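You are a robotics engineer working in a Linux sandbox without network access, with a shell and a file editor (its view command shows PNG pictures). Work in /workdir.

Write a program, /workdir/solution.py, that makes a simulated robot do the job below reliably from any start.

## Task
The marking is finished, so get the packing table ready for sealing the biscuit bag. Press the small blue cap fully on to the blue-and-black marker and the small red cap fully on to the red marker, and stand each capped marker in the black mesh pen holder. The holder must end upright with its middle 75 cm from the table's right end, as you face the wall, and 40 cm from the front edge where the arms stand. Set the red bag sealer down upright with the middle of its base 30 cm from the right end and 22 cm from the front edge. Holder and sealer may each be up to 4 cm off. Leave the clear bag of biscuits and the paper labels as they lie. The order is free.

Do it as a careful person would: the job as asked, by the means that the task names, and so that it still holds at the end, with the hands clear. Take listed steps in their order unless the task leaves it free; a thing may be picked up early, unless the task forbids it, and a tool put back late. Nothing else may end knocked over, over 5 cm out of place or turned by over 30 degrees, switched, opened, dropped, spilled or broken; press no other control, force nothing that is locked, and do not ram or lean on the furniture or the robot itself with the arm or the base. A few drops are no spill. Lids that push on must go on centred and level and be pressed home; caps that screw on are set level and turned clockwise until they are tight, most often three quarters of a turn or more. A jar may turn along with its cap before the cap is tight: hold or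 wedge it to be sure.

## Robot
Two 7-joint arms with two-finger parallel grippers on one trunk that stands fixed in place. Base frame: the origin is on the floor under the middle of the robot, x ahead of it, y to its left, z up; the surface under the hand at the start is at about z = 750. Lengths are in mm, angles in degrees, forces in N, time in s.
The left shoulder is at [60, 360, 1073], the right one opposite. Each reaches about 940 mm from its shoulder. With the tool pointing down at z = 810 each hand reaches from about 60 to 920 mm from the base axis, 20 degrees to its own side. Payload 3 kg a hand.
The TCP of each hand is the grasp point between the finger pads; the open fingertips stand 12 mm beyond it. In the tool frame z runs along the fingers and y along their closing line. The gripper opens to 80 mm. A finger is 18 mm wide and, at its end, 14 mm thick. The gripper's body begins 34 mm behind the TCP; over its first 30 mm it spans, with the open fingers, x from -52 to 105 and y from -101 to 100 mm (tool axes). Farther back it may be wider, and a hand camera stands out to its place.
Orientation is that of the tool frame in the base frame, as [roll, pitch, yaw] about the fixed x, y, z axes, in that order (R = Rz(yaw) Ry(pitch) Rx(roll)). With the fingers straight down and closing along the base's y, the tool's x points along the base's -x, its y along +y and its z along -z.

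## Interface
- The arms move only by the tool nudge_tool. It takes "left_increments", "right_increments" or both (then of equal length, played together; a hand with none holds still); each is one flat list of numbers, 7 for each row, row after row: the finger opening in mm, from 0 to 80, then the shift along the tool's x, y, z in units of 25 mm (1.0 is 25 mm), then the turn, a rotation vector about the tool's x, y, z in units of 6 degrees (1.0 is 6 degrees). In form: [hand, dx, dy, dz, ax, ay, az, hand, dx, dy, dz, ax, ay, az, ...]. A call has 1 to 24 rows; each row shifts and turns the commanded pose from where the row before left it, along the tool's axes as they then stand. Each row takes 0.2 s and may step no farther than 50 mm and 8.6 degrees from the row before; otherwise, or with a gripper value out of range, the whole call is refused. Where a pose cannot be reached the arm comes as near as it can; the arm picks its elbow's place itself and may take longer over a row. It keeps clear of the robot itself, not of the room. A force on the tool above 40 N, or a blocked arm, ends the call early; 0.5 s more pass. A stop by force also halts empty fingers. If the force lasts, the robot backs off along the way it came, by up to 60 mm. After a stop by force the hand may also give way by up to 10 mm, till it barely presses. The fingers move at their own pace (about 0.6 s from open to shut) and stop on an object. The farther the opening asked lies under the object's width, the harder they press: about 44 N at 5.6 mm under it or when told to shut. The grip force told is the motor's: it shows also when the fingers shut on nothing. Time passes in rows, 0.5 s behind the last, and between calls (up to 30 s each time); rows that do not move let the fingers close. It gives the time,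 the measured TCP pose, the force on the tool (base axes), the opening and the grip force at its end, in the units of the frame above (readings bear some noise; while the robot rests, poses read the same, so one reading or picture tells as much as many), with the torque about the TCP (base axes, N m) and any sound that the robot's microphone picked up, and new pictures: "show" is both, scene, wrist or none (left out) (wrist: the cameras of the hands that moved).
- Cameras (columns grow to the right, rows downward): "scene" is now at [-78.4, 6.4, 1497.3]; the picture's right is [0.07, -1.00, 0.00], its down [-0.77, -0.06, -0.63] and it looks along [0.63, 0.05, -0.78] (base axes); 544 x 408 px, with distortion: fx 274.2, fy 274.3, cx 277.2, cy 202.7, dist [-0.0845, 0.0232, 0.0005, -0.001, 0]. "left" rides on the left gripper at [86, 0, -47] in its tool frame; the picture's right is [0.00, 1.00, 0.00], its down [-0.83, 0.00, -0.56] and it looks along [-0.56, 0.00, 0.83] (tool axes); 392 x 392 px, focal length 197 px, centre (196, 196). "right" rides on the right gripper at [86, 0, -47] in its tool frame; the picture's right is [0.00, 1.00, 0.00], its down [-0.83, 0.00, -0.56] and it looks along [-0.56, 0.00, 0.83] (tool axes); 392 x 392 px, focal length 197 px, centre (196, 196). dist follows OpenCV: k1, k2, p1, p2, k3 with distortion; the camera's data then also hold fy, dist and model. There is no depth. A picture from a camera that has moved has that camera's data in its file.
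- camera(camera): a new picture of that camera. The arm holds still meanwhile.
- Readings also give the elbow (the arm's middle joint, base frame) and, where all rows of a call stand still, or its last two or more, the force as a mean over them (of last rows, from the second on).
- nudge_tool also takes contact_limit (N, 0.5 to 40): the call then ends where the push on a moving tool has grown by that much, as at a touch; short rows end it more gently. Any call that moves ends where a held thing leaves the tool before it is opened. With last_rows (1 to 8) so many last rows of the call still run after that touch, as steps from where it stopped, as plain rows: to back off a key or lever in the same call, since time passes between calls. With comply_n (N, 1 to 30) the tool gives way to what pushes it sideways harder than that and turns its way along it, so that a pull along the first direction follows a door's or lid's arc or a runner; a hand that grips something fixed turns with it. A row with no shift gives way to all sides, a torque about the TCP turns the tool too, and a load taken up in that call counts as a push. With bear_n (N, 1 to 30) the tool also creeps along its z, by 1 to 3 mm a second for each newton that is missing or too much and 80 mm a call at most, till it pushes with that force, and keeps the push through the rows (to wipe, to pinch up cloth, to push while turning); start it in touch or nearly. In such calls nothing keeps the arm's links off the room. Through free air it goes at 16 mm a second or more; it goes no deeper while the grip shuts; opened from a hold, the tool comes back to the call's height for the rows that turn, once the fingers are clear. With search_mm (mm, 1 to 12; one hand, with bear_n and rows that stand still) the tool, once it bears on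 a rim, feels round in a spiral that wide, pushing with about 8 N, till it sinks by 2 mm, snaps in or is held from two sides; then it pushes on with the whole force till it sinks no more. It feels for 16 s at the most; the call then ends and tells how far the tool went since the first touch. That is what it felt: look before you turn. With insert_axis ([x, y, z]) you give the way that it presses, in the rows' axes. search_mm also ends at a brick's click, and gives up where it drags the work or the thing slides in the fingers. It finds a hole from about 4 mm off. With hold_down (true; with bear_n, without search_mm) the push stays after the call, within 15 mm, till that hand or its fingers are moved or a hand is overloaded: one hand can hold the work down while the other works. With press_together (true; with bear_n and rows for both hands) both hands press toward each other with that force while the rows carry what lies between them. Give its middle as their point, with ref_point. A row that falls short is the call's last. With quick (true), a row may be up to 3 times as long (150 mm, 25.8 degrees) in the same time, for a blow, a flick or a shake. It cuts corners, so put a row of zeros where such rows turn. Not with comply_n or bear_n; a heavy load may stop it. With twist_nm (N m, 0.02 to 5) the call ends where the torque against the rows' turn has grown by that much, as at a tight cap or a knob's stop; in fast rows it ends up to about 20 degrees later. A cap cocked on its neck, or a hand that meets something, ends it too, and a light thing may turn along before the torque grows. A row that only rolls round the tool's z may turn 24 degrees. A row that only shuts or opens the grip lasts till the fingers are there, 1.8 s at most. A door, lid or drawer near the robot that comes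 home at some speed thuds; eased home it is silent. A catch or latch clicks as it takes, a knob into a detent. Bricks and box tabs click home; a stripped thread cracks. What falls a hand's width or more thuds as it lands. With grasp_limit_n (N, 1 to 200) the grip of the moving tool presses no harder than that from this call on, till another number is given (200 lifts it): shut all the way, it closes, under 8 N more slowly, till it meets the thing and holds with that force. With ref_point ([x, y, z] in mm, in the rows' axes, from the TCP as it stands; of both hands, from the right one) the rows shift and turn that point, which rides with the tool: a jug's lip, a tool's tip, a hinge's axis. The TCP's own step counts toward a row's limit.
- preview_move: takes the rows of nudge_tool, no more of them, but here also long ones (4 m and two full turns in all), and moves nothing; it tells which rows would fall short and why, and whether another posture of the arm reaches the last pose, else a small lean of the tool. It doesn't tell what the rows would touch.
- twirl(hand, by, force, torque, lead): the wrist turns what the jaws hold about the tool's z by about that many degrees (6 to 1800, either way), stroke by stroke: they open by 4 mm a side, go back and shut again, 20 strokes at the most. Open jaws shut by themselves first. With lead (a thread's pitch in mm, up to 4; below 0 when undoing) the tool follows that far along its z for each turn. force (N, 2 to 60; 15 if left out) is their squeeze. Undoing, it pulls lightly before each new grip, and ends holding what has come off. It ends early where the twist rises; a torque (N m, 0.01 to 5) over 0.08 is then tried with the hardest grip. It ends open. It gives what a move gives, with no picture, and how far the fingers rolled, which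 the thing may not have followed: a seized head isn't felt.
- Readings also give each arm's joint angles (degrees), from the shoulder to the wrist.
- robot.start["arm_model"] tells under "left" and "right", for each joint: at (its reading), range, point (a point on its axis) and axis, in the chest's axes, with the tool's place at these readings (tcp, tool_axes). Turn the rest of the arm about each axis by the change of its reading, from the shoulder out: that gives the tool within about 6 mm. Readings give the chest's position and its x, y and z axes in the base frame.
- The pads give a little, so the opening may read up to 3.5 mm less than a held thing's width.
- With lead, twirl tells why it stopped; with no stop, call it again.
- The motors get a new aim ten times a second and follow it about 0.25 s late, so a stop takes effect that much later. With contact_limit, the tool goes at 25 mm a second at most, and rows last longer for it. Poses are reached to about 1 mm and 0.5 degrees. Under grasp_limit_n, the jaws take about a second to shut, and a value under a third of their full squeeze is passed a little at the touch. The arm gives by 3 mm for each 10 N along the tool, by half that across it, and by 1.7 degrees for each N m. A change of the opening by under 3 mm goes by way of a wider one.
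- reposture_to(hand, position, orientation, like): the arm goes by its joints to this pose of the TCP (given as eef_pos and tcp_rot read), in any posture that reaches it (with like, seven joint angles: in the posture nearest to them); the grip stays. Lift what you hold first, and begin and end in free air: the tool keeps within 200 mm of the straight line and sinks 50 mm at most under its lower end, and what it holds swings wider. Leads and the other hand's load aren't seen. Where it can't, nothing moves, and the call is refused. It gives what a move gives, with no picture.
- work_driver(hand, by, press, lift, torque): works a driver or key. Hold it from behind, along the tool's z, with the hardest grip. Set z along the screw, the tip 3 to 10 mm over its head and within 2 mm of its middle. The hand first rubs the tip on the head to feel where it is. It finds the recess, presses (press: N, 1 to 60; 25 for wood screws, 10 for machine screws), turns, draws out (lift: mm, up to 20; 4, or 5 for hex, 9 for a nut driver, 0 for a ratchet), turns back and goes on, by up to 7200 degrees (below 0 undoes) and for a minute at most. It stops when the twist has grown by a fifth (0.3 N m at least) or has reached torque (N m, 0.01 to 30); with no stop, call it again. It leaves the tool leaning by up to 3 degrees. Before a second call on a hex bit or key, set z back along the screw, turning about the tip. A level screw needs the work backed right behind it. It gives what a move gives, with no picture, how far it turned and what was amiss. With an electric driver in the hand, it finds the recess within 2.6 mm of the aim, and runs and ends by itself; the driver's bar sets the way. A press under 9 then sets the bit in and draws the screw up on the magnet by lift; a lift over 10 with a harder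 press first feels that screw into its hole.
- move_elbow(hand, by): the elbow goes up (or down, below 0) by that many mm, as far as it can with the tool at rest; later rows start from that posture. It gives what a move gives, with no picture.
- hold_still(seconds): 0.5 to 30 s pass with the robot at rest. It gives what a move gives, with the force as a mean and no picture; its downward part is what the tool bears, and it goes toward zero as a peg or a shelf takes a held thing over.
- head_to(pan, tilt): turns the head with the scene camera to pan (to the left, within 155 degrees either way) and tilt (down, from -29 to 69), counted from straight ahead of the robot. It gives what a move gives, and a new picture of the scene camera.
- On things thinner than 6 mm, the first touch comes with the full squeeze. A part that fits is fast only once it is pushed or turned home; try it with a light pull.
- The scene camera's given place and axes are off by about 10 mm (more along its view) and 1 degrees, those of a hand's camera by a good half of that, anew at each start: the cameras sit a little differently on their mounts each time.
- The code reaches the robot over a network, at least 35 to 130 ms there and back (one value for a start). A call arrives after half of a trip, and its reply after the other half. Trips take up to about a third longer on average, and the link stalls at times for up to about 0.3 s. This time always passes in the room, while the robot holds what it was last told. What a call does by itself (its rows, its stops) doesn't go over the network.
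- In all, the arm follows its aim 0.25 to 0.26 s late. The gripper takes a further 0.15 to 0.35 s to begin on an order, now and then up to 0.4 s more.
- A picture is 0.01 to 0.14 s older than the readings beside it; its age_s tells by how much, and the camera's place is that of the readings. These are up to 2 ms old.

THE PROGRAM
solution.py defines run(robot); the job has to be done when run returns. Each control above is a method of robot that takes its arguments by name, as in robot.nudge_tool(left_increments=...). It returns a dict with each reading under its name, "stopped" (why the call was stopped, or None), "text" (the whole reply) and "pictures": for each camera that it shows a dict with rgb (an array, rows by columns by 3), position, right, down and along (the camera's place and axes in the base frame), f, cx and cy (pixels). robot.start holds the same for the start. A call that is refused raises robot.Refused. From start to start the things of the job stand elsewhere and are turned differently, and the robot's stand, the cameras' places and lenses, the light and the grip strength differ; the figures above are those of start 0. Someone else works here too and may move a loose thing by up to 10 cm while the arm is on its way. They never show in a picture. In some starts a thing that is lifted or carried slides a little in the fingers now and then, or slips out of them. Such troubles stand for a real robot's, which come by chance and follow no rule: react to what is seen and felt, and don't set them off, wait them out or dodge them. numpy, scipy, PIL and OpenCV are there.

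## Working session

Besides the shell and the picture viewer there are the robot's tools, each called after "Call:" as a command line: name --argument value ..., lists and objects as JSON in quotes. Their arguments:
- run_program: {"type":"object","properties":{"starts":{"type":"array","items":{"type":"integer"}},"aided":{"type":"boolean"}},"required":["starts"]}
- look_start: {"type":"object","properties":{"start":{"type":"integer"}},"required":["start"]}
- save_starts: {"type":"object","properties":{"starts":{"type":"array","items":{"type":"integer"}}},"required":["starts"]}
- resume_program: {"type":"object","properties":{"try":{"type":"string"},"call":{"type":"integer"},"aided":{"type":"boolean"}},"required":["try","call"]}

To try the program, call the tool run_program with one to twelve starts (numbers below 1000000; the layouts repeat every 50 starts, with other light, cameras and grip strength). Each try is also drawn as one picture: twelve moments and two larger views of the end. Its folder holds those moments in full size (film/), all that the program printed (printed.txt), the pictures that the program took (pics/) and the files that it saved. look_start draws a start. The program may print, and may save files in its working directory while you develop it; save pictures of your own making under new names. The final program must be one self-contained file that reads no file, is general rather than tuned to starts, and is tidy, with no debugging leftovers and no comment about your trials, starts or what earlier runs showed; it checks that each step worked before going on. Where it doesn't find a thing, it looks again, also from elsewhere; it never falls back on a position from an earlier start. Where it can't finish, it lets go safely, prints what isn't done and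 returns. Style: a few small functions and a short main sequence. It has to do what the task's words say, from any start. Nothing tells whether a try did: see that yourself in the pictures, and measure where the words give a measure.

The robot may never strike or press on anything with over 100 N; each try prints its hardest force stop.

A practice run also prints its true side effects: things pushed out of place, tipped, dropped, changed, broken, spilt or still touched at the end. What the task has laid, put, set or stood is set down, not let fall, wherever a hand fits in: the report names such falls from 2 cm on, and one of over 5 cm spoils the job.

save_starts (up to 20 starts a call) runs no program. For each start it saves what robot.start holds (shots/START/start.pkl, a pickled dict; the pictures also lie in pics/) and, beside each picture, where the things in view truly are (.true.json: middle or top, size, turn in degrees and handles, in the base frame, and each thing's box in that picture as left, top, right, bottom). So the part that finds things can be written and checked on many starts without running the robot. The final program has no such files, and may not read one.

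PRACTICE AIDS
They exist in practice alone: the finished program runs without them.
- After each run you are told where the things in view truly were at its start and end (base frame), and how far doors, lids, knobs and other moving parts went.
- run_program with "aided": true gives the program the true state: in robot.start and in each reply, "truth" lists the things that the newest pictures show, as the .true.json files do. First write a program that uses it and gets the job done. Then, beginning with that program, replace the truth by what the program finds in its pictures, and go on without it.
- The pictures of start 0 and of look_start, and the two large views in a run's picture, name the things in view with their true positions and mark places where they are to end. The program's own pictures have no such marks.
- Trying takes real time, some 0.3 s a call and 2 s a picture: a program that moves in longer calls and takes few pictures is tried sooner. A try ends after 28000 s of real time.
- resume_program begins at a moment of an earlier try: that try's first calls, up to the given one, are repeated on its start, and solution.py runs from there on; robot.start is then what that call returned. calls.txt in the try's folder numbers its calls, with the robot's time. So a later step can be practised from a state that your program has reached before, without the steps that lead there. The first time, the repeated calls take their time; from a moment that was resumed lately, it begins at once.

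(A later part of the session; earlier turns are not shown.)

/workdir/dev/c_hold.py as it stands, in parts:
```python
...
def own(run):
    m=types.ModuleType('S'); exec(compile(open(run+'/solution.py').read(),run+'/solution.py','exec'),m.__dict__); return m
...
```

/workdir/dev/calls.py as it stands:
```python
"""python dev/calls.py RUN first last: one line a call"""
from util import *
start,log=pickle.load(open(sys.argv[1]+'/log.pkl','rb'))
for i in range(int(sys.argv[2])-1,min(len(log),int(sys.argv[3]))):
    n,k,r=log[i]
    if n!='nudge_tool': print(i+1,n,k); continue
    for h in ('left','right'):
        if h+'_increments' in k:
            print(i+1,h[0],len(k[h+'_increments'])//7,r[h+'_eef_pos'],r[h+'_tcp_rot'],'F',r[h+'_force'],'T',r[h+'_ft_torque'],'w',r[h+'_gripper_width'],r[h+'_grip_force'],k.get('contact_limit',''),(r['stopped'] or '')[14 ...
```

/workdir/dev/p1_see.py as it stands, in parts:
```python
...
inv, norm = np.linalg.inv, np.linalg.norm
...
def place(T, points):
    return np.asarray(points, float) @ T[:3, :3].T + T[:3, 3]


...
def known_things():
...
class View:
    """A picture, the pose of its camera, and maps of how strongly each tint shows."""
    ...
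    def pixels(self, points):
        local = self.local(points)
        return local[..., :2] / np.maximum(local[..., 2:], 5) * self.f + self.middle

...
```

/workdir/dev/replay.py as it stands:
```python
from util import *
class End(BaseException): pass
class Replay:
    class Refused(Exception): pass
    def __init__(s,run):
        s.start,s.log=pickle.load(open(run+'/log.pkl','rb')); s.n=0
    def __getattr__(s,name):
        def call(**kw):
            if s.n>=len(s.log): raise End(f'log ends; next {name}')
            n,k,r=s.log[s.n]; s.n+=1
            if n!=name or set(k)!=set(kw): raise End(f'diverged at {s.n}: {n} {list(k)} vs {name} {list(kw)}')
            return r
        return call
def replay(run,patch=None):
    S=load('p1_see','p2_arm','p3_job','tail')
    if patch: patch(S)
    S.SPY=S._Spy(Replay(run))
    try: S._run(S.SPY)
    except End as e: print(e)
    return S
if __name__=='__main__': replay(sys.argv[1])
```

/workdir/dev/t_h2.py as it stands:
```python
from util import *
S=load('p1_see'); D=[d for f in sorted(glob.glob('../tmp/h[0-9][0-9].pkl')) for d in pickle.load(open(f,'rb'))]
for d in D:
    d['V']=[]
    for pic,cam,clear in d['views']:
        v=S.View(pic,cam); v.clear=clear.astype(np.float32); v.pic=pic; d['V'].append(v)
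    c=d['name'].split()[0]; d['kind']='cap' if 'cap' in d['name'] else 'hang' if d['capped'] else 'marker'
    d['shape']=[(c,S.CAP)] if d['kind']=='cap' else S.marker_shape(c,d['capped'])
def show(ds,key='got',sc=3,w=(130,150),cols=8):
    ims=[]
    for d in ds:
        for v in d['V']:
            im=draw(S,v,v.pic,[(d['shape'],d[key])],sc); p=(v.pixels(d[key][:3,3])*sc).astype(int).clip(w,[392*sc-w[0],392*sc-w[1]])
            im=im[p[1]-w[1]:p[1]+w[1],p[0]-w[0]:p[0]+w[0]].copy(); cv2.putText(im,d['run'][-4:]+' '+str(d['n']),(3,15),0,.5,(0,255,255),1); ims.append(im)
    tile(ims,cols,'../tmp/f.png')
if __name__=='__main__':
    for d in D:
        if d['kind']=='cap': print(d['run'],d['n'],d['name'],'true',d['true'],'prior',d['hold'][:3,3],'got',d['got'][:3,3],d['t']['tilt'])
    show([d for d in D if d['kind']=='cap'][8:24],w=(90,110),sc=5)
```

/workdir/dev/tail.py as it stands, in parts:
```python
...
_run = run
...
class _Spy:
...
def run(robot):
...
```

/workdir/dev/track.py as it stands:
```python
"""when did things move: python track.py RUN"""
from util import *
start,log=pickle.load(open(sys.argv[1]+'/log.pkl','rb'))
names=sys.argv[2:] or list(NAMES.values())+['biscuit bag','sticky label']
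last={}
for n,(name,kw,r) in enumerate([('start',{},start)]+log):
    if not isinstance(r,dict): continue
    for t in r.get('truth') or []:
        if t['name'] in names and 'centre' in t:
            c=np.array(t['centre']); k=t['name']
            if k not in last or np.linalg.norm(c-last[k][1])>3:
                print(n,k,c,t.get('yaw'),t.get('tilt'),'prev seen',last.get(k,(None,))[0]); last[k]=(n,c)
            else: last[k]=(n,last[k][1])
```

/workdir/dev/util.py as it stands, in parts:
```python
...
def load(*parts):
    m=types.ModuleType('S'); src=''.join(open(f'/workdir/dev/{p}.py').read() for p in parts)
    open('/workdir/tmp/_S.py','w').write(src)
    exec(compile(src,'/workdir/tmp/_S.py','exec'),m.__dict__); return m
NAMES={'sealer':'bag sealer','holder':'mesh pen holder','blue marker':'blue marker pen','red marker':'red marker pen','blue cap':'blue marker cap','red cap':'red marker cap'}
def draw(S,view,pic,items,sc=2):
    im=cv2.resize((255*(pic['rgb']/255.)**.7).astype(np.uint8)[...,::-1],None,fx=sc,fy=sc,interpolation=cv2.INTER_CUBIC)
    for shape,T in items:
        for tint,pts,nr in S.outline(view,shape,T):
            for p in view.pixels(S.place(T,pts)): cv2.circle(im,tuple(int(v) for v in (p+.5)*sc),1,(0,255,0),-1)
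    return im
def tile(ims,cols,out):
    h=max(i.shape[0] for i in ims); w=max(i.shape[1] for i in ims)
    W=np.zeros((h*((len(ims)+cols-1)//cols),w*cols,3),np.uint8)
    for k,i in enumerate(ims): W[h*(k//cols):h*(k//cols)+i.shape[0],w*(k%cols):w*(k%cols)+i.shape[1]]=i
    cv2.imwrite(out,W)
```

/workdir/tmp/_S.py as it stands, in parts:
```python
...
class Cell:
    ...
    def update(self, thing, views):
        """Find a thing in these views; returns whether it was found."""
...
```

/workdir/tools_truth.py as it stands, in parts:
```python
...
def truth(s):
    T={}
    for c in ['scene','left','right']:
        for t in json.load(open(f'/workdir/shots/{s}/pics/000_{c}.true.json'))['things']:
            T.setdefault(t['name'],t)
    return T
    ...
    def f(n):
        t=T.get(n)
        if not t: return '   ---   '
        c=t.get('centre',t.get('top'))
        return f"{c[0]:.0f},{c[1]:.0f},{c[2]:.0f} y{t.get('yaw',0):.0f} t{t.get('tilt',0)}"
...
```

Call:
run_program --starts '[16,38,14,19,20,21]' --aided true

```text
start 16: the program ran to its end; ended at 324 s after 222 calls; force stops 0; side effects: none; picture: runs/019_start16/film.png
truly, at the start (base frame, mm): mesh pen holder middle [676.0, 265.0, 796.0], turned 175.0 degrees; packing table top [690.0, 50.0, 750.0], turned -90.0 degrees; blue marker pen middle [404.0, 128.0, 755.0], turned -87.0 degrees; red marker pen middle [535.0, -200.0, 755.0], turned -90.0 degrees; bag sealer middle [808.0, -167.0, 789.0], turned 6.0 degrees; sealer arm middle [738.0, -175.0, 919.0], turned to 0.1 degrees (shut 0.0, open 70.0); red marker cap middle [570.0, -150.0, 763.0], turned -90.0 degrees; sticky label middle [570.0, 237.0, 752.0], turned -59.0 degrees; backing paper middle [570.0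, 237.0, 750.0], turned -59.0 degrees; blue marker cap middle [600.0, 150.0, 763.0], turned -90.0 degrees; chocolate tart middle [560.0, -32.0, 766.0], turned -32.0 degrees; pillow biscuit middle [544.0, -56.0, 755.0], turned -102.0 degrees; pillow biscuit middle [549.0, -36.0, 755.0], turned -67.0 degrees; pillow biscuit middle [534.0, -6.0, 765.0], turned 32.0 degrees; pillow biscuit middle [534.0, -17.0, 755.0], turned -3.0 degrees; pillow biscuit middle [584.0, -20.0, 755.0], turned -60.0 degrees
truly, at the end (base frame, mm): mesh pen holder middle [751.0, 136.0, 796.0], turned 176.0 degrees; packing table top [690.0, 50.0, 750.0], turned -90.0 degrees; blue marker pen middle [726.0, 165.0, 818.0], turned -80.0 degrees; red marker pen middle [722.0, 110.0, 818.0], turned -19.0 degrees; bag sealer middle [572.0, -315.0, 789.0], turned 7.0 degrees; sealer arm middle [503.0, -323.0, 919.0], turned to 0.3 degrees (shut 0.0, open 70.0); blue marker cap middle [715.0, 177.0, 871.0], turned -88.0 degrees; sealer timer dial middle [699.0, -300.0, 780.0], turned to 77.1 degrees (shut 0.0, open 270.0); sticky label middle [570.0, 237.0, 752.0], turned -59.0 degrees; red marker cap middle [709.0, 101.0, 871.0], turned -72.0 degrees; pillow biscuit middle [539.0, 22.0, 762.0], turned 19.0 degrees; pillow biscuit middle [544.0, -55.0, 755.0], turned -103.0 degrees; chocolate tart middle [560.0, -33.0, 766.0], turned -35.0 degrees; pillow biscuit middle [509.0, 21.0, 755.0], turned -74.0 degrees; pillow biscuit middle [526.0, 15.0, 755.0], turned 18.0 degrees; chocolate tart middle [563.0, 21.0, 756.0], turned -79.0 degrees
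truly, parts that move: sealer arm turns from 0 (shut) to 70 (open) degrees: 0.1 at the start, -0 to 0.3 on the way, 0.3 at the end; sealer timer dial turns from 0 (shut) to 270 (open) degrees: 77.1 at the start, 77.1 to 77.1 on the way, 77.1 at the end
36 SETBACK the blue marker was missed do>cap_marker>fetch>pick
63 SLID ('left', 'blue cap') [-0.1  0.   4.9] -> [ 1.8 -0.3 12.7] w 9.4 z 790 down [0. 0. 1.] 0
71 hold blue cap d [0. 8.] 0.0 0.78 45 err [ 1.3 -0.6  0.6]
107 SLID ('left', 'red cap') [0.3 0.  5.7] -> [ 2.6 -0.3  5. ] w 9.9 z 791 down [0. 0. 1.] 1
115 hold red cap d [0. 0.] -0.0 0.4 19 err [ 1.8  0.1 -0.5]
140 SLID ('right', 'sealer') [-40.3  -0.1 216.2] -> [-28.2   0.4 218.8] w 36.7 z 1115 down [ 0. -0.  1.] 3
162 SLID ('right', 'sealer') [-28.2   0.4 218.8] -> [-40.6  -0.1 215.9] w 36.3 z 1026 down [-0. -0.  1.] 1
The table is ready.
calls 175 pics 37 cpu 25

start 38: the program ran to its end; ended at 252 s after 181 calls; force stops 0; side effects: none; picture: runs/019_start38/film.png
truly, at the start (base frame, mm): mesh pen holder middle [646.0, 274.0, 796.0], turned -27.0 degrees; packing table top [640.0, 0.0, 750.0], turned -90.0 degrees; blue marker pen middle [355.0, 80.0, 755.0], turned -89.0 degrees; red marker pen middle [485.0, -250.0, 755.0], turned -90.0 degrees; bag sealer middle [737.0, -336.0, 789.0], turned -57.0 degrees; sealer arm middle [698.0, -277.0, 919.0], turned to 0.1 degrees (shut 0.0, open 70.0); red marker cap middle [520.0, -200.0, 763.0], turned -90.0 degrees; pillow biscuit middle [494.0, -106.0, 755.0], turned -102.0 degrees; chocolate tart middle [510.0, -81.0, 766.0], turned -33.0 degrees; pillow biscuit middle [500.0, -87.0, 755.0], turned -68.0 degrees; pillow biscuit middle [514.0, -73.0, 755.0], turned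 17.0 degrees; pillow biscuit middle [484.0, -56.0, 765.0], turned 32.0 degrees; pillow biscuit middle [534.0, -70.0, 755.0], turned -60.0 degrees; pillow biscuit middle [484.0, -67.0, 755.0], turned -3.0 degrees; pillow biscuit middle [504.0, -60.0, 755.0], turned 20.0 degrees; pillow biscuit middle [522.0, -55.0, 755.0], turned -2.0 degrees
truly, at the end (base frame, mm): mesh pen holder middle [696.0, 84.0, 796.0], turned -26.0 degrees; packing table top [640.0, 0.0, 750.0], turned -90.0 degrees; blue marker pen middle [659.0, 72.0, 818.0], turned 167.0 degrees; red marker pen middle [684.0, 121.0, 818.0], turned -7.0 degrees; bag sealer middle [517.0, -362.0, 789.0], turned -57.0 degrees; sealer arm middle [479.0, -304.0, 919.0], turned to 0.7 degrees (shut 0.0, open 70.0); red marker cap middle [678.0, 135.0, 872.0], turned -36.0 degrees; sticky label middle [519.0, 187.0, 752.0], turned -59.0 degrees; sealer timer dial middle [587.0, -469.0, 780.0], turned to 77.1 degrees (shut 0.0, open 270.0); chocolate tart middle [509.0, -81.0, 766.0], turned -39.0 degrees; pillow biscuit middle [519.0, -92.0, 755.0], turned -16.0 degrees; pillow biscuit middle [495.0, -105.0, 755.0], turned -111.0 degrees; pillow biscuit middle [534.0, -70.0, 755.0], turned -60.0 degrees; biscuit bag middle [557.0, -49.0, 755.0]; pillow biscuit middle [522.0, -55.0, 755.0], turned -2.0 degrees; pillow biscuit middle [538.0, -46.0, 755.0], turned -53.0 degrees
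truly, parts that move: sealer arm turns from 0 (shut) to 70 (open) degrees: 0.1 at the start, 0 to 1 on the way, 0.7 at the end; sealer timer dial turns from 0 (shut) to 270 (open) degrees: 77.1 at the start, 77.1 to 77.1 on the way, 77.1 at the end
The table is ready.
calls 135 pics 26 cpu 22

start 14: the program ran to its end; ended at 281 s after 201 calls; force stops 0; side effects: none; picture: runs/019_start14/film.png
truly, at the start (base frame, mm): mesh pen holder middle [654.0, 328.0, 796.0], turned -92.0 degrees; packing table top [690.0, 50.0, 750.0], turned -90.0 degrees; blue marker pen middle [405.0, 130.0, 755.0], turned -90.0 degrees; red marker pen middle [535.0, -200.0, 755.0], turned -90.0 degrees; bag sealer middle [743.0, -309.0, 789.0], turned -43.0 degrees; sealer arm middle [692.0, -261.0, 919.0], turned to 0.1 degrees (shut 0.0, open 70.0); red marker cap middle [570.0, -150.0, 763.0], turned -90.0 degrees; sticky label middle [570.0, 237.0, 752.0], turned -59.0 degrees; backing paper middle [570.0, 237.0, 750.0], turned -59.0 degrees; chocolate tart middle [560.0, -32.0, 766.0], turned -33.0 degrees; blue marker cap middle [600.0, 150.0, 763.0], turned -90.0 degrees; pillow biscuit middle [544.0, -56.0, 755.0], turned -102.0 degrees; pillow biscuit middle [534.0, -6.0, 765.0], turned 32.0 degrees; pillow biscuit middle [534.0, -17.0, 755.0], turned -3.0 degrees; pillow biscuit middle [584.0, -20.0, 755.0], turned -60.0 degrees; pillow biscuit middle [540.0, 16.0, 767.0], turned 23.0 degrees
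truly, at the end (base frame, mm): mesh pen holder middle [752.0, 133.0, 796.0], turned -91.0 degrees; packing table top [690.0, 50.0, 750.0], turned -90.0 degrees; blue marker pen middle [725.0, 161.0, 818.0], turned 161.0 degrees; red marker pen middle [724.0, 106.0, 818.0], turned -19.0 degrees; bag sealer middle [574.0, -319.0, 791.0], turned -44.0 degrees; sealer arm middle [520.0, -270.0, 920.0], turned to 0.1 degrees (shut 0.0, open 70.0); blue marker cap middle [714.0, 171.0, 872.0], turned -86.0 degrees; sticky label middle [570.0, 237.0, 752.0], turned -59.0 degrees; red marker cap middle [712.0, 96.0, 871.0], turned -67.0 degrees; pillow biscuit middle [544.0, -56.0, 755.0], turned -102.0 degrees; chocolate tart middle [560.0, -32.0, 766.0], turned -33.0 degrees; pillow biscuit middle [540.0, 16.0, 767.0], turned 23.0 degrees; pillow biscuit middle [509.0, 21.0, 755.0], turned -69.0 degrees; pillow biscuit middle [527.0, 15.0, 755.0], turned 16.0 degrees; chocolate tart middle [554.0, 18.0, 756.0], turned -72.0 degrees; pillow biscuit middle [584.0, -20.0, 755.0], turned -60.0 degrees
truly, parts that move: sealer arm turns from 0 (shut) to 70 (open) degrees: 0.1 at the start, -0 to 0.7 on the way, 0.1 at the end; sealer timer dial turns from 0 (shut) to 270 (open) degrees: 77.1 at the start, 77.1 to 77.1 on the way, 77.1 at the end
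62 press (0, 0) 17.0 False F [-0.8  0.8 -1.8]
63 press (0, 0) 17.0 False F [-0.8  0.6 -1.8]
63 miss (0, 0) 17.0 F [-0.8  0.6 -1.8]
The table is ready.
calls 150 pics 26 cpu 26

start 19: the program ran to its end; ended at 302 s after 230 calls; force stops 0; side effects: none; picture: runs/019_start19/film.png
truly, at the start (base frame, mm): mesh pen holder middle [689.0, 356.0, 796.0], turned 11.0 degrees; packing table top [690.0, 100.0, 750.0], turned -90.0 degrees; blue marker pen middle [405.0, 180.0, 755.0], turned -90.0 degrees; red marker pen middle [535.0, -150.0, 755.0], turned -90.0 degrees; bag sealer middle [711.0, -289.0, 789.0], turned -107.0 degrees; sealer arm middle [731.0, -222.0, 919.0], turned to 0.1 degrees (shut 0.0, open 70.0); red marker cap middle [570.0, -100.0, 763.0], turned -90.0 degrees; sealer timer dial middle [674.0, -412.0, 780.0], turned to 77.1 degrees (shut 0.0, open 270.0); sticky label middle [570.0, 287.0, 752.0], turned -59.0 degrees; blue marker cap middle [600.0, 200.0, 763.0], turned -90.0 degrees; pillow biscuit middle [544.0, -6.0, 755.0], turned -102.0 degrees; chocolate tart middle [560.0, 18.0, 766.0], turned -33.0 degrees
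truly, at the end (base frame, mm): mesh pen holder middle [750.0, 186.0, 796.0], turned 11.0 degrees; packing table top [690.0, 100.0, 750.0], turned -90.0 degrees; blue marker pen middle [719.0, 207.0, 818.0], turned 180.0 degrees; red marker pen middle [729.0, 154.0, 818.0], turned -9.0 degrees; bag sealer middle [576.0, -251.0, 789.0], turned -108.0 degrees; sealer arm middle [599.0, -185.0, 920.0], turned to -0.0 degrees (shut 0.0, open 70.0); blue marker cap middle [705.0, 216.0, 871.0], turned -73.0 degrees; sticky label middle [570.0, 287.0, 752.0], turned -59.0 degrees; red marker cap middle [720.0, 141.0, 872.0], turned -55.0 degrees; sealer timer dial middle [536.0, -373.0, 780.0], turned to 77.1 degrees (shut 0.0, open 270.0); pillow biscuit middle [540.0, 66.0, 767.0], turned 23.0 degrees; pillow biscuit middle [509.0, 71.0, 755.0], turned -69.0 degrees; pillow biscuit middle [527.0, 65.0, 755.0], turned 16.0 degrees; chocolate tart middle [554.0, 68.0, 756.0], turned -72.0 degrees; pillow biscuit middle [534.0, 44.0, 765.0], turned 32.0 degrees; pillow biscuit middle [532.0, 50.0, 755.0], turned 27.0 degrees
truly, parts that move: sealer arm turns from 0 (shut) to 70 (open) degrees: 0.1 at the start, -0 to 0.7 on the way, -0 at the end; sealer timer dial turns from 0 (shut) to 270 (open) degrees: 77.1 at the start, 77.1 to 77.1 on the way, 77.1 at the end; sealer switch pin slides from 0 (shut) to 5 (open) mm: -0 at the start, -0 to -0 on the way, -0 at the end
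53 hold blue cap d [ 0.  -0.3] 0.0 0.42 19 err [ 2.  -0.6  0.4]
97 SLID ('left', 'red cap') [-0.   0.   5.4] -> [ 2.4 -0.   6. ] w 9.9 z 929 down [-0.   0.7  0.7] 45
107 miss (0, 0) 23.1 F [ 0.4 -0.5  0.1]
138 SLID ('right', 'sealer') [ 39.8  -0.1 216.9] -> [ 36.9  -0.1 239.1] w 40.1 z 1028 down [-0. -0.  1.] 0
138 SETBACK the right arm met something on its way do>carry>set_down>reach
162 SLID ('right', 'sealer') [ 36.9  -0.1 239.1] -> [ 37.9  -0.6 217. ] w 36.8 z 1025 down [ 0. -0.  1.] 1
163 SLID ('right', 'sealer') [ 37.9  -0.6 217. ] -> [ 27.7  -0.6 219.3] w 36.8 z 1029 down [-0. -0.  1.] 4
The table is ready.
calls 175 pics 31 cpu 26

start 20: the program ran to its end; ended at 246 s after 170 calls; force stops 1, the hardest at 40 N; side effects: none; picture: runs/019_start20/film.png
truly, at the start (base frame, mm): mesh pen holder middle [661.0, 281.0, 796.0], turned 75.0 degrees; packing table top [690.0, 50.0, 750.0], turned -90.0 degrees; blue marker pen middle [405.0, 130.0, 755.0], turned -90.0 degrees; red marker pen middle [535.0, -200.0, 755.0], turned -90.0 degrees; bag sealer middle [730.0, -278.0, 789.0], turned -56.0 degrees; sealer arm middle [691.0, -220.0, 920.0], turned to 0.1 degrees (shut 0.0, open 70.0); sticky label middle [570.0, 237.0, 752.0], turned -59.0 degrees; blue marker cap middle [600.0, 150.0, 763.0], turned -90.0 degrees; red marker cap middle [570.0, -150.0, 763.0], turned -90.0 degrees; pillow biscuit middle [544.0, -56.0, 755.0], turned -102.0 degrees; chocolate tart middle [560.0, -32.0, 766.0], turned -33.0 degrees; pillow biscuit middle [540.0, 16.0, 767.0], turned 23.0 degrees; pillow biscuit middle [509.0, 21.0, 755.0], turned -69.0 degrees; pillow biscuit middle [534.0, -6.0, 765.0], turned 32.0 degrees; pillow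 biscuit middle [534.0, -17.0, 755.0], turned -3.0 degrees; chocolate tart middle [554.0, 18.0, 756.0], turned -72.0 degrees
truly, at the end (base frame, mm): mesh pen holder middle [749.0, 130.0, 796.0], turned 75.0 degrees; packing table top [690.0, 50.0, 750.0], turned -90.0 degrees; blue marker pen middle [730.0, 163.0, 818.0], turned 158.0 degrees; red marker pen middle [715.0, 110.0, 818.0], turned -32.0 degrees; bag sealer middle [565.0, -312.0, 789.0], turned -56.0 degrees; sealer arm middle [526.0, -254.0, 919.0], turned to 0.2 degrees (shut 0.0, open 70.0); blue marker cap middle [722.0, 177.0, 872.0], turned -100.0 degrees; sticky label middle [570.0, 237.0, 752.0], turned -59.0 degrees; sealer timer dial middle [636.0, -419.0, 780.0], turned to 77.1 degrees (shut 0.0, open 270.0); pillow biscuit middle [544.0, -56.0, 755.0], turned -102.0 degrees; chocolate tart middle [560.0, -32.0, 766.0], turned -33.0 degrees; pillow biscuit middle [540.0, 16.0, 767.0], turned 23.0 degrees; pillow biscuit middle [509.0, 21.0, 755.0], turned -69.0 degrees; pillow biscuit middle [527.0, 15.0, 755.0], turned 16.0 degrees; chocolate tart middle [554.0, 18.0, 756.0], turned -72.0 degrees
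truly, parts that move: sealer arm turns from 0 (shut) to 70 (open) degrees: 0.1 at the start, -0 to 0.2 on the way, 0.2 at the end; sealer timer dial turns from 0 (shut) to 270 (open) degrees: 77.1 at the start, 77.1 to 77.1 on the way, 77.1 at the end
72 STOP stopped in row 10 (right hand): the force on the tool passed its limit at 40 N (the readings are from after the stop); the commanded pose is now the measured one
The table is ready.
calls 128 pics 26 cpu 25

start 21: the program ran to its end; ended at 251 s after 189 calls; force stops 0; side effects: none; picture: runs/019_start21/film.png
truly, at the start (base frame, mm): mesh pen holder middle [630.0, 169.0, 796.0], turned -30.0 degrees; packing table top [640.0, 50.0, 750.0], turned -90.0 degrees; blue marker pen middle [355.0, 130.0, 755.0], turned -90.0 degrees; red marker pen middle [485.0, -200.0, 755.0], turned -90.0 degrees; bag sealer middle [723.0, -385.0, 789.0], turned -29.0 degrees; sealer arm middle [661.0, -351.0, 919.0], turned to 0.1 degrees (shut 0.0, open 70.0); sticky label middle [519.0, 237.0, 752.0], turned -59.0 degrees; backing paper middle [519.0, 237.0, 750.0], turned -59.0 degrees; blue marker cap middle [550.0, 150.0, 763.0], turned -90.0 degrees; red marker cap middle [520.0, -150.0, 763.0], turned -90.0 degrees; pillow biscuit middle [490.0, 16.0, 767.0], turned 23.0 degrees; chocolate tart middle [504.0, 18.0, 756.0], turned -72.0 degrees; pillow biscuit middle [537.0, 4.0, 755.0], turned -52.0 degrees; biscuit bag middle [557.0, 1.0, 755.0]; pillow biscuit middle [477.0, 15.0, 755.0], turned 16.0 degrees
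truly, at the end (base frame, mm): mesh pen holder middle [696.0, 137.0, 796.0], turned -30.0 degrees; packing table top [640.0, 50.0, 750.0], turned -90.0 degrees; blue marker pen middle [659.0, 127.0, 818.0], turned 164.0 degrees; red marker pen middle [685.0, 174.0, 818.0], turned -12.0 degrees; bag sealer middle [514.0, -311.0, 789.0], turned -29.0 degrees; sealer arm middle [452.0, -277.0, 920.0], turned to -0.0 degrees (shut 0.0, open 70.0); red marker cap middle [683.0, 189.0, 872.0], turned -66.0 degrees; sticky label middle [519.0, 237.0, 752.0], turned -59.0 degrees; sealer timer dial middle [625.0, -374.0, 780.0], turned to 77.1 degrees (shut 0.0, open 270.0); pillow biscuit middle [490.0, 16.0, 767.0], turned 23.0 degrees; pillow biscuit middle [459.0, 21.0, 755.0], turned -69.0 degrees; chocolate tart middle [504.0, 18.0, 756.0], turned -72.0 degrees; pillow biscuit middle [477.0, 15.0, 755.0], turned 16.0 degrees; pillow biscuit middle [484.0, -6.0, 765.0], turned 32.0 degrees; chocolate tart middle [510.0, -32.0, 766.0], turned -33.0 degrees; pillow biscuit middle [494.0, -56.0, 755.0], turned -102.0 degrees
truly, parts that move: sealer arm turns from 0 (shut) to 70 (open) degrees: 0.1 at the start, -0 to 0.1 on the way, -0 at the end; sealer timer dial turns from 0 (shut) to 270 (open) degrees: 77.1 at the start, 77.1 to 77.1 on the way, 77.1 at the end
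95 miss (0, 0) 22.5 F [ 0.  -0.5 -0.6]
The table is ready.
calls 140 pics 26 cpu 21
```

```bash
cd /workdir/dev; python calls.py ../runs/019_start20 64 80 | grep -v camera; echo; python calls.py ../runs/019_start19 134 142; echo;  python calls.py ../runs/019_start16 138 146; python track.py ../runs/019_start16 'bag sealer' 'biscuit bag'
```

```text
64 l 4 [727.1, 168.3, 948.8] [-174.2, 9.5, 150.5] F [-0.6, 0.0, 0.0] T [0.0, 0.04, -0.02] w 25.6 0.0  
66 l 12 [519.4, 400.8, 1101.2] [179.7, 0.1, 135.3] F [0.7, -0.3, -0.4] T [0.01, -0.01, -0.01] w 25.6 0.1  
67 r 13 [533.9, -201.4, 834.8] [180.0, 0.1, 178.9] F [-0.8, -0.3, 0.6] T [-0.01, -0.07, 0.02] w 20.6 0.1  
69 r 2 [536.7, -199.4, 790.9] [-180.0, 0.0, 179.4] F [0.1, 0.5, 0.6] T [0.0, 0.01, -0.01] w 20.6 0.1  
70 r 1 [535.4, -201.0, 789.3] [-180.0, 0.0, 179.4] F [-0.8, 0.4, 0.7] T [-0.01, 0.0, -0.05] w 20.6 0.1  
71 r 1 [536.2, -199.7, 791.2] [-180.0, 0.0, 179.4] F [-0.3, -0.2, -0.7] T [0.01, 0.0, 0.02] w 20.6 0.0  
72 r 10 [534.9, -200.0, 762.3] [-180.0, 0.0, 179.4] F [0.5, -0.5, 0.6] T [0.02, 0.02, 0.0] w 20.5 0.0 3  10 (right hand): the force on the tool passed
73 r 5 [534.9, -200.1, 762.3] [-180.0, 0.0, 179.4] F [0.0, 0.1, -0.2] T [0.02, -0.04, -0.03] w 8.7 23.8  
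74 r 3 [535.6, -200.9, 783.9] [-180.0, 0.0, 179.4] F [0.0, -0.4, -0.4] T [0.0, 0.02, -0.02] w 8.7 24.4  
75 r 6 [519.3, -399.4, 815.1] [-179.8, 0.0, -135.4] F [0.1, 0.1, -0.1] T [-0.01, 0.0, -0.01] w 8.7 24.0  
76 l 21 [571.4, -149.6, 835.9] [180.0, -0.2, 140.0] F [-1.3, -0.5, 0.5] T [0.0, -0.02, 0.0] w 28.5 0.1  
78 l 1 [571.3, -150.6, 798.0] [179.6, 0.3, 140.0] F [0.5, 0.1, 0.9] T [0.0, 0.03, 0.0] w 28.5 0.1  
79 l 1 [568.6, -149.3, 796.4] [-180.0, -0.1, 140.0] F [0.0, -0.7, 0.2] T [0.05, -0.01, 0.01] w 28.5 0.0  
80 l 1 [568.9, -149.5, 796.9] [-179.6, 0.2, 140.0] F [-1.3, 0.6, 0.1] T [0.0, -0.01, -0.01] w 28.5 0.0  

134 r 1 [722.5, -248.3, 1032.5] [-179.8, -0.1, -106.8] F [0.1, 0.1, 1.5] T [0.0, -0.01, 0.01] w 71.6 0.0  
135 r 10 [722.1, -248.0, 1005.8] [179.9, -0.3, -106.4] F [0.8, -0.1, 1.1] T [0.01, -0.02, 0.02] w 71.6 0.1 3 
136 r 5 [722.5, -248.1, 1005.8] [179.8, -0.2, -106.4] F [1.1, -0.6, 0.2] T [0.0, 0.02, 0.01] w 36.8 21.3  
137 r 3 [722.6, -247.2, 1025.8] [179.9, 0.1, -106.4] F [0.0, -1.3, -10.6] T [0.19, -0.06, -0.04] w 36.8 21.1  
138 r 6 [696.6, -242.8, 1028.0] [180.0, -0.2, -106.5] F [-0.6, 0.0, 0.3] T [0.0, 0.03, -0.03] w 40.1 0.0 5  2 (right hand): the force on the tool changed
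139 r 24 [696.1, -244.5, 1027.0] [-179.8, -0.2, -106.6] F [1.2, -1.2, -0.1] T [-0.11, 0.0, 0.02] w 37.1 20.5 6  5 (right hand): the force on the tool changed
140 r 5 [695.0, -243.4, 1027.3] [179.8, -0.4, -106.6] F [0.4, -0.6, 0.3] T [0.0, 0.0, -0.03] w 66.8 0.1  
141 r 4 [695.0, -242.9, 1096.5] [179.8, -0.4, -106.6] F [0.8, 0.0, -0.7] T [-0.01, 0.02, 0.0] w 66.8 0.0  
142 r 7 [519.8, -402.8, 1098.6] [-179.8, 0.2, -134.8] F [1.0, 0.3, 0.2] T [-0.01, 0.04, -0.01] w 66.8 0.0  

138 r 5 [767.2, -172.2, 1005.2] [179.9, 0.0, -173.3] F [-0.9, 1.2, 0.6] T [-0.03, -0.01, -0.01] w 36.7 41.9  
139 r 3 [767.8, -172.1, 1027.3] [179.9, -0.5, -173.4] F [-1.4, 0.5, -9.8] T [-0.06, 0.34, 0.02] w 36.7 41.7  
140 r 9 [765.5, -173.1, 1115.4] [179.7, 0.7, -173.4] F [-0.7, 1.0, -8.1] T [-0.04, 0.31, -0.01] w 36.7 42.0  
141 r 12 [533.1, -321.8, 1115.9] [180.0, 0.0, -173.4] F [-1.0, -0.4, -9.3] T [-0.02, 0.12, 0.0] w 36.7 42.1 5 
142 r 24 [532.2, -320.9, 1022.6] [180.0, -0.3, -173.4] F [0.0, 0.1, -8.6] T [-0.06, 0.15, -0.02] w 36.7 42.2 6 
143 r 1 [532.1, -321.3, 1018.7] [180.0, -0.3, -173.4] F [0.2, -0.2, -9.3] T [-0.04, 0.12, -0.03] w 36.7 41.8 6 
144 r 20 [532.0, -321.5, 1017.8] [-179.9, -0.2, -173.4] F [-1.7, -0.3, -6.2] T [0.02, 0.1, 0.01] w 36.7 41.9 6  4 (right hand): the force on the tool changed
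145 r 5 [532.3, -321.1, 1017.3] [-179.9, -0.2, -173.5] F [0.3, -0.5, 0.3] T [0.03, -0.02, 0.01] w 66.9 0.1  
146 r 4 [532.5, -321.4, 1086.7] [-179.9, -0.1, -173.5] F [0.1, 0.0, -0.5] T [-0.03, 0.02, 0.0] w 66.9 0.0  
0 bag sealer [ 808. -167.  789.] 6.0 0 prev seen None
5 biscuit bag [607.   1. 755.] None None prev seen None
139 bag sealer [ 806. -167.  811.] 6.0 1 prev seen 138
140 bag sealer [ 796. -168.  897.] 7.0 3 prev seen 139
141 bag sealer [ 555. -319.  897.] 7.0 5 prev seen 140
142 bag sealer [ 553. -318.  803.] 7.0 5 prev seen 141
143 bag sealer [ 553. -319.  800.] 7.0 5 prev seen 142
145 bag sealer [ 549. -319.  789.] 7.0 0 prev seen 144
162 bag sealer [ 547. -321.  810.] 7.0 1 prev seen 161
163 bag sealer [ 575. -315.  811.] 7.0 0 prev seen 162
164 bag sealer [ 572. -315.  789.] 7.0 0 prev seen 163
```

```bash
cd /workdir/dev; cat > c_sight.py <<'EOF'
"""collect sight() views from logged runs: python c_sight.py 'glob' out.pkl"""
from c_hold import *
def collect(run):
    S=own(run); out=[]; holds=[]; fh=S.find_hold; V0=S.View.__init__; si=S.sight
    def init(s,picture,camera): V0(s,picture,camera); s.pic={k:picture[k] for k in ('rgb','f','cx','cy')}
    S.View.__init__=init
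    def sight(arm,thing):
        before=thing.pose; v=si(arm,thing)
        out.append(dict(run=run[-11:],n=len(S.SPY.log),name=thing.name,views=[(v.pic,v.camera,v.clear.astype(np.uint8))],before=before,got=thing.pose,tool=arm.pose,t=S.SPY.truth.get(NAMES[thing.name]),capped=thing.capped)); return v
    def find_hold(shape,views,hold,*a):
        holds.append(dict(run=run[-11:],n=len(S.SPY.log),views=[(v.pic,v.camera,v.clear.astype(np.uint8)) for v in views],hold=hold)); r=fh(shape,views,hold,*a); find_hold.dbg=(); return r
    def dbg(tag,arm,*a):
        if tag=='hold':
            t=S.SPY.truth.get(NAMES[arm.load.name])
            holds[-1].update(name=arm.load.name,capped=arm.load.capped,true=S.place(S.inv(arm.pose),t['centre']),got=arm.hold,tool=arm.pose,t=t)
    S.sight=sight; S.find_hold=find_hold; S.DBG=dbg; S.print=lambda *a:None
    S.SPY=S._Spy(Replay(run))
    try: S._run(S.SPY)
    except End as e: print(e)
    return out,[h for h in holds if 'name' in h]
if __name__=='__main__':
    R=[collect(run) for run in sorted(glob.glob(sys.argv[1]))]
    pickle.dump([d for r in R for d in r[0]],open(f'../tmp/s{sys.argv[2]}.pkl','wb')); pickle.dump([d for r in R for d in r[1]],open(f'../tmp/h{sys.argv[2]}.pkl','wb'))
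EOF
export OMP_NUM_THREADS=1 OPENBLAS_NUM_THREADS=1; python c_sight.py '../runs/019*' 19 & python c_sight.py '../runs/018*' 18; wait
cat > t_s2.py <<'EOF'
from util import *
S=load('p1_see'); D=[d for f in sorted(glob.glob('../tmp/s[0-9][0-9].pkl')) for d in pickle.load(open(f,'rb'))]; TH=S.known_things()
for d in D:
    pic,cam,clear=d['views'][0]; v=S.View(pic,cam); v.clear=clear.astype(np.float32); v.pic=pic; d['V']=[v]; d['shape']=TH[d['name']].shape
def show(ds,key='got',sc=3,w=(130,150),cols=8):
    ims=[]
    for d in ds:
        for v in d['V']:
            im=draw(S,v,v.pic,[(d['shape'],d[key])],sc); p=(v.pixels(d[key][:3,3])*sc).astype(int).clip(w,[392*sc-w[0],392*sc-w[1]])
            im=im[p[1]-w[1]:p[1]+w[1],p[0]-w[0]:p[0]+w[0]].copy(); cv2.putText(im,d['run'][-4:]+' '+str(d['n']),(3,15),0,.5,(0,255,255),1); ims.append(im)
    tile(ims,cols,'../tmp/f.png')
if __name__=='__main__':
    for k in ('cap','marker'):
        E=np.array([(d['got'][:3,3]-d['t']['centre'])@d['tool'][:3,:3] for d in D if k in d['name']]); print(k,E.mean(0),E.std(0),E[:,0])
    show([d for d in D if 'cap' in d['name']][-12:],sc=8,w=(110,170),cols=6)
EOF
python t_s2.py; cp ../tmp/f.png ../tmp/f1.png; cat > x1.py <<'EOF'
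from t_h2 import *
C=[d for d in D if d['kind']=='cap' and '019' in d['run']]
for d in C: print(d['run'],d['n'],d['name'],'true',d['true'],'prior',d['hold'][:3,3],'got',d['got'][:3,3],d['t']['tilt'])
show(C[:12],w=(90,150),sc=3)
EOF
python x1.py
```

```text
cap [-0.9 -0.2 -0.5] [0.6 0.4 0. ] [-0.6 -0.7 -0.5 -0.6 -0.1 -0.1 -1.  -1.2 -0.9 -1.6 -1.4 -1.7  0.1  0.1 -1.3 -1.1 -1.6 -1.  -1.6 -1.8 -1.9 -1.5 -0.4  0.4 -0.5 -0.6 -0.7 -0.8]
marker [-0.8 -0.2  0.1] [0.9 0.9 0. ] [ 0.5 -0.8  0.6 -1.2 -1.2 -1.   0.6 -1.   0.6 -0.9 -0.7 -0.7 -1.1 -3.  -1.7 -0.  -1.1  0.5 -1.1 -1.2  0.  -0.9 -2.7 -1.   0.3 -0.8 -2.  -0.8 -0.1 -0.9]
019_start14 58 blue cap true [1.  0.1 4.4] prior [-0.5 -0.   4.7] got [-0.5  0.   4.7] 45
019_start14 109 red cap true [ 1.8 -0.9  4.9] prior [ 1.1 -0.   5.3] got [1.1 0.  4.6] 45
019_start16 71 blue cap true [ 1.2 -0.6 12.3] prior [-0.1 -0.   4.9] got [-0.1  0.  12.9] 45
019_start16 115 red cap true [2.1 0.1 6.1] prior [ 0.3 -0.   5.7] got [ 0.3 -0.   5.7] 45
019_start19 53 blue cap true [ 2.  -0.6  4.1] prior [0.  0.  4.8] got [0.  0.  4.5] 45
019_start19 103 red cap true [ 1.7 -0.4  6.1] prior [-0.   0.   5.4] got [-0.   0.   5.3] 44
019_start20 46 blue cap true [1.  0.2 5.4] prior [0.3 0.  5.2] got [0.3 0.  4.1] 45
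019_start20 92 red cap true [ 0.4 -0.3  4.4] prior [ 0.1 -0.   4.7] got [0.1 0.  3.8] 45
019_start21 48 blue cap true [ 0.3 -0.4  4.7] prior [ 0.  -0.   4.6] got [0.  0.  4.4] 45
019_start21 93 red cap true [ 0.8 -0.3  4.6] prior [-0.3 -0.   4.7] got [-0.3  0.   4.3] 44
019_start38 47 blue cap true [-0.   0.6  3.5] prior [-0.5 -0.   4.2] got [-0.5  0.   2.2] 45
019_start38 93 red cap true [ 1.  -0.   5.3] prior [ 0.2 -0.   4.7] got [0.2 0.  3.4] 45
```

View /workdir/tmp/f1.png

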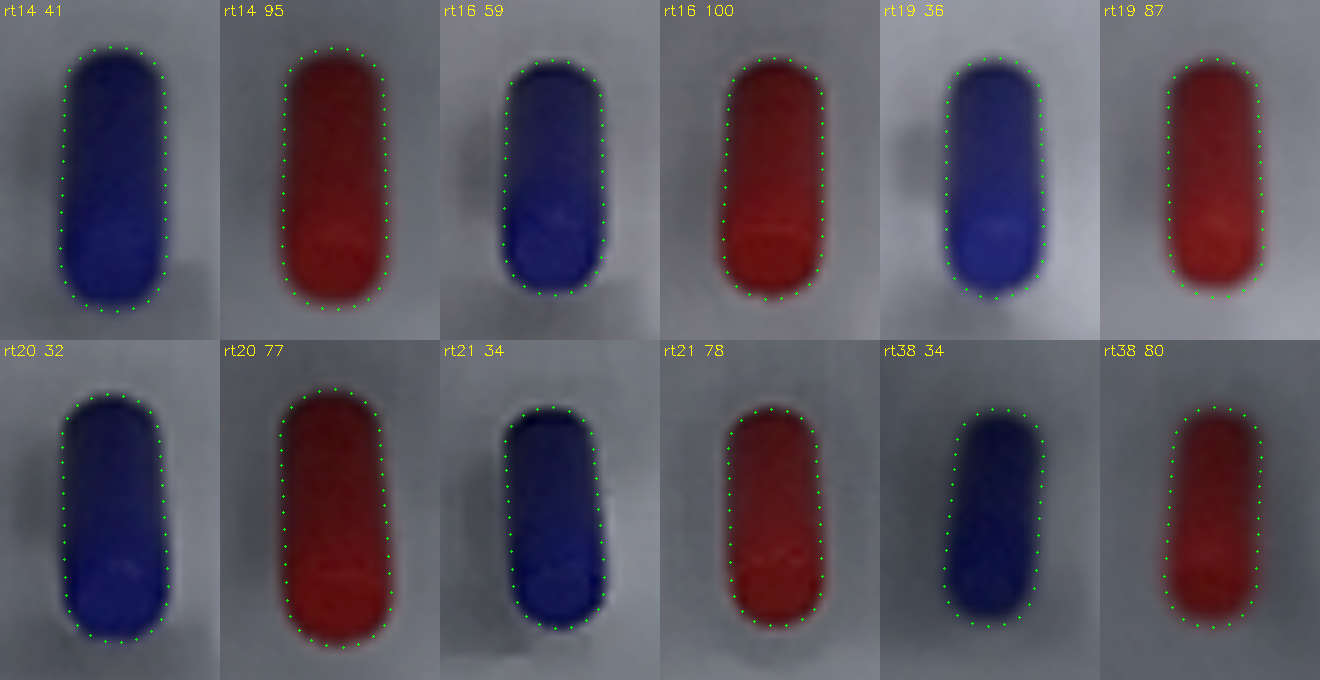

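View /workdir/tmp/f.png

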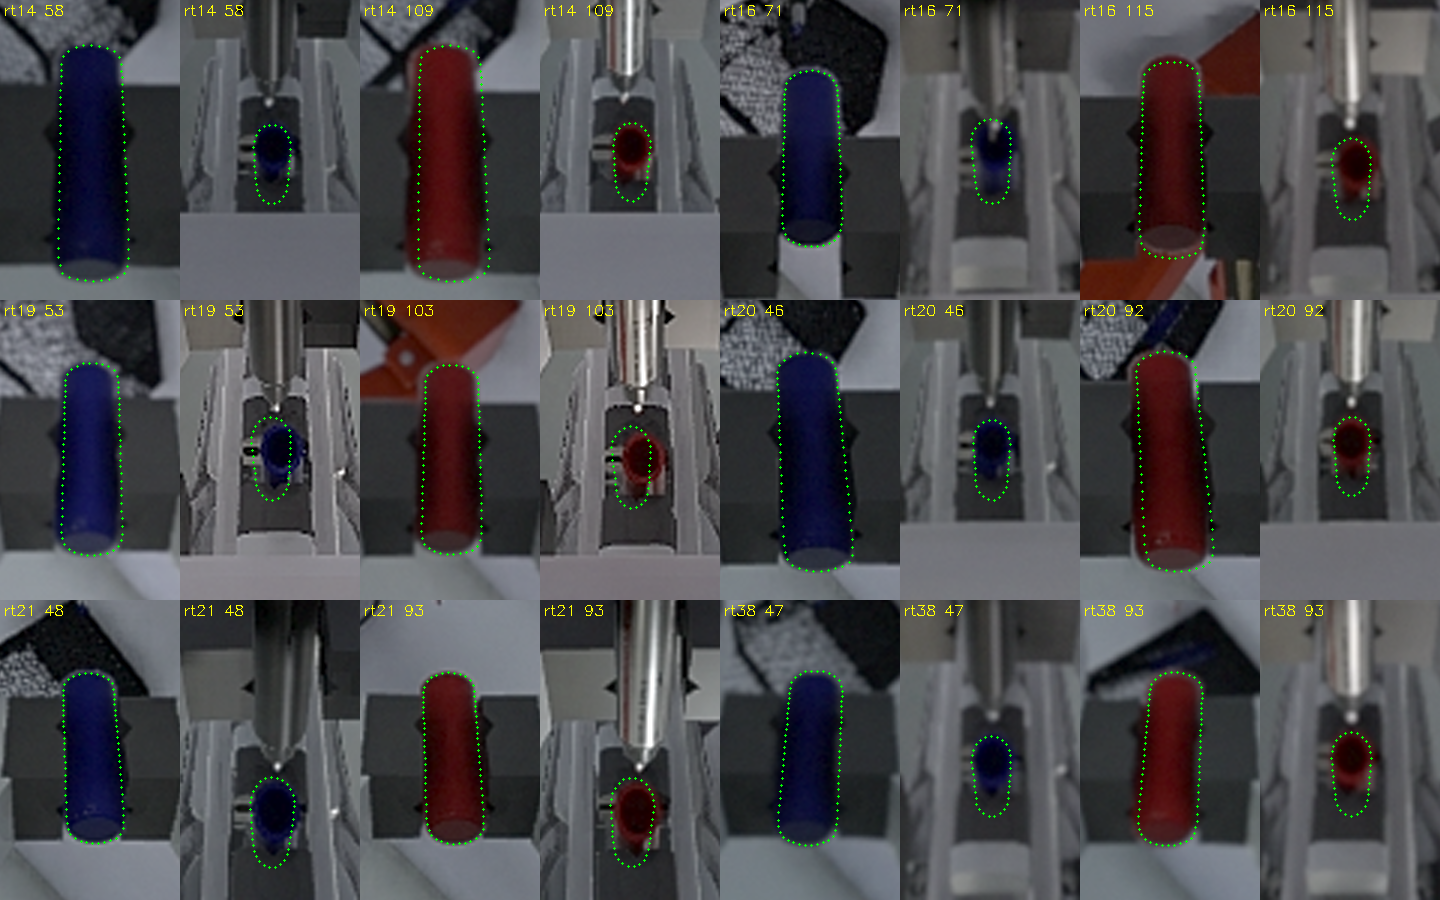

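```bash
cd /workdir/dev; cat > x2.py <<'EOF'
from t_h2 import *
E=[]
for d in D:
    if d['kind']=='cap' and not (d['run'].endswith('13') and d['n']==127):
        h=S.find_hold(d['shape'],d['V'],d['hold'],(6,8),0); p=d['hold'][0,3]+.7-d['true'][0]; m=h[0,3]-d['true'][0]
        E.append([p,m,(p+m)/2,h[2,3]-d['true'][2],S.find_hold.dbg[0]])
E=np.array(E); np.set_printoptions(precision=2); print(len(E),'mean',E.mean(0),'sd',E.std(0),'max',abs(E).max(0),'minshare',E[:,4].min()); print(E[:,:2].T)
EOF
python x2.py
```

```text
36 mean [-0.12 -0.29 -0.2  -0.74  0.82] sd [0.64 0.91 0.63 0.68 0.12] max [1.39 1.81 1.26 2.25 1.  ] minshare 0.55
[[-0.02  0.45  0.99  0.29 -1.25 -0.4   0.11 -0.31 -0.12 -0.44  0.24  0.73  0.47  0.96 -0.25 -0.66 -0.17 -0.36 -1.13 -0.08  0.58  1.39 -0.57 -0.53 -0.81 -0.01 -0.58
  -1.1  -1.27 -1.04 -0.01  0.38  0.43 -0.38  0.25 -0.07]
 [ 1.07  0.81  1.22  0.97  1.4  -0.17 -1.39 -1.16 -1.8  -1.81 -0.32 -0.22  0.34  1.35 -0.93 -1.39 -1.14 -0.89 -1.38 -0.35 -0.02  0.62 -0.57 -0.47 -1.23 -1.11 -0.4
  -0.35  0.4   1.04 -0.83 -0.49  0.39 -0.05 -0.25 -1.15]]
```

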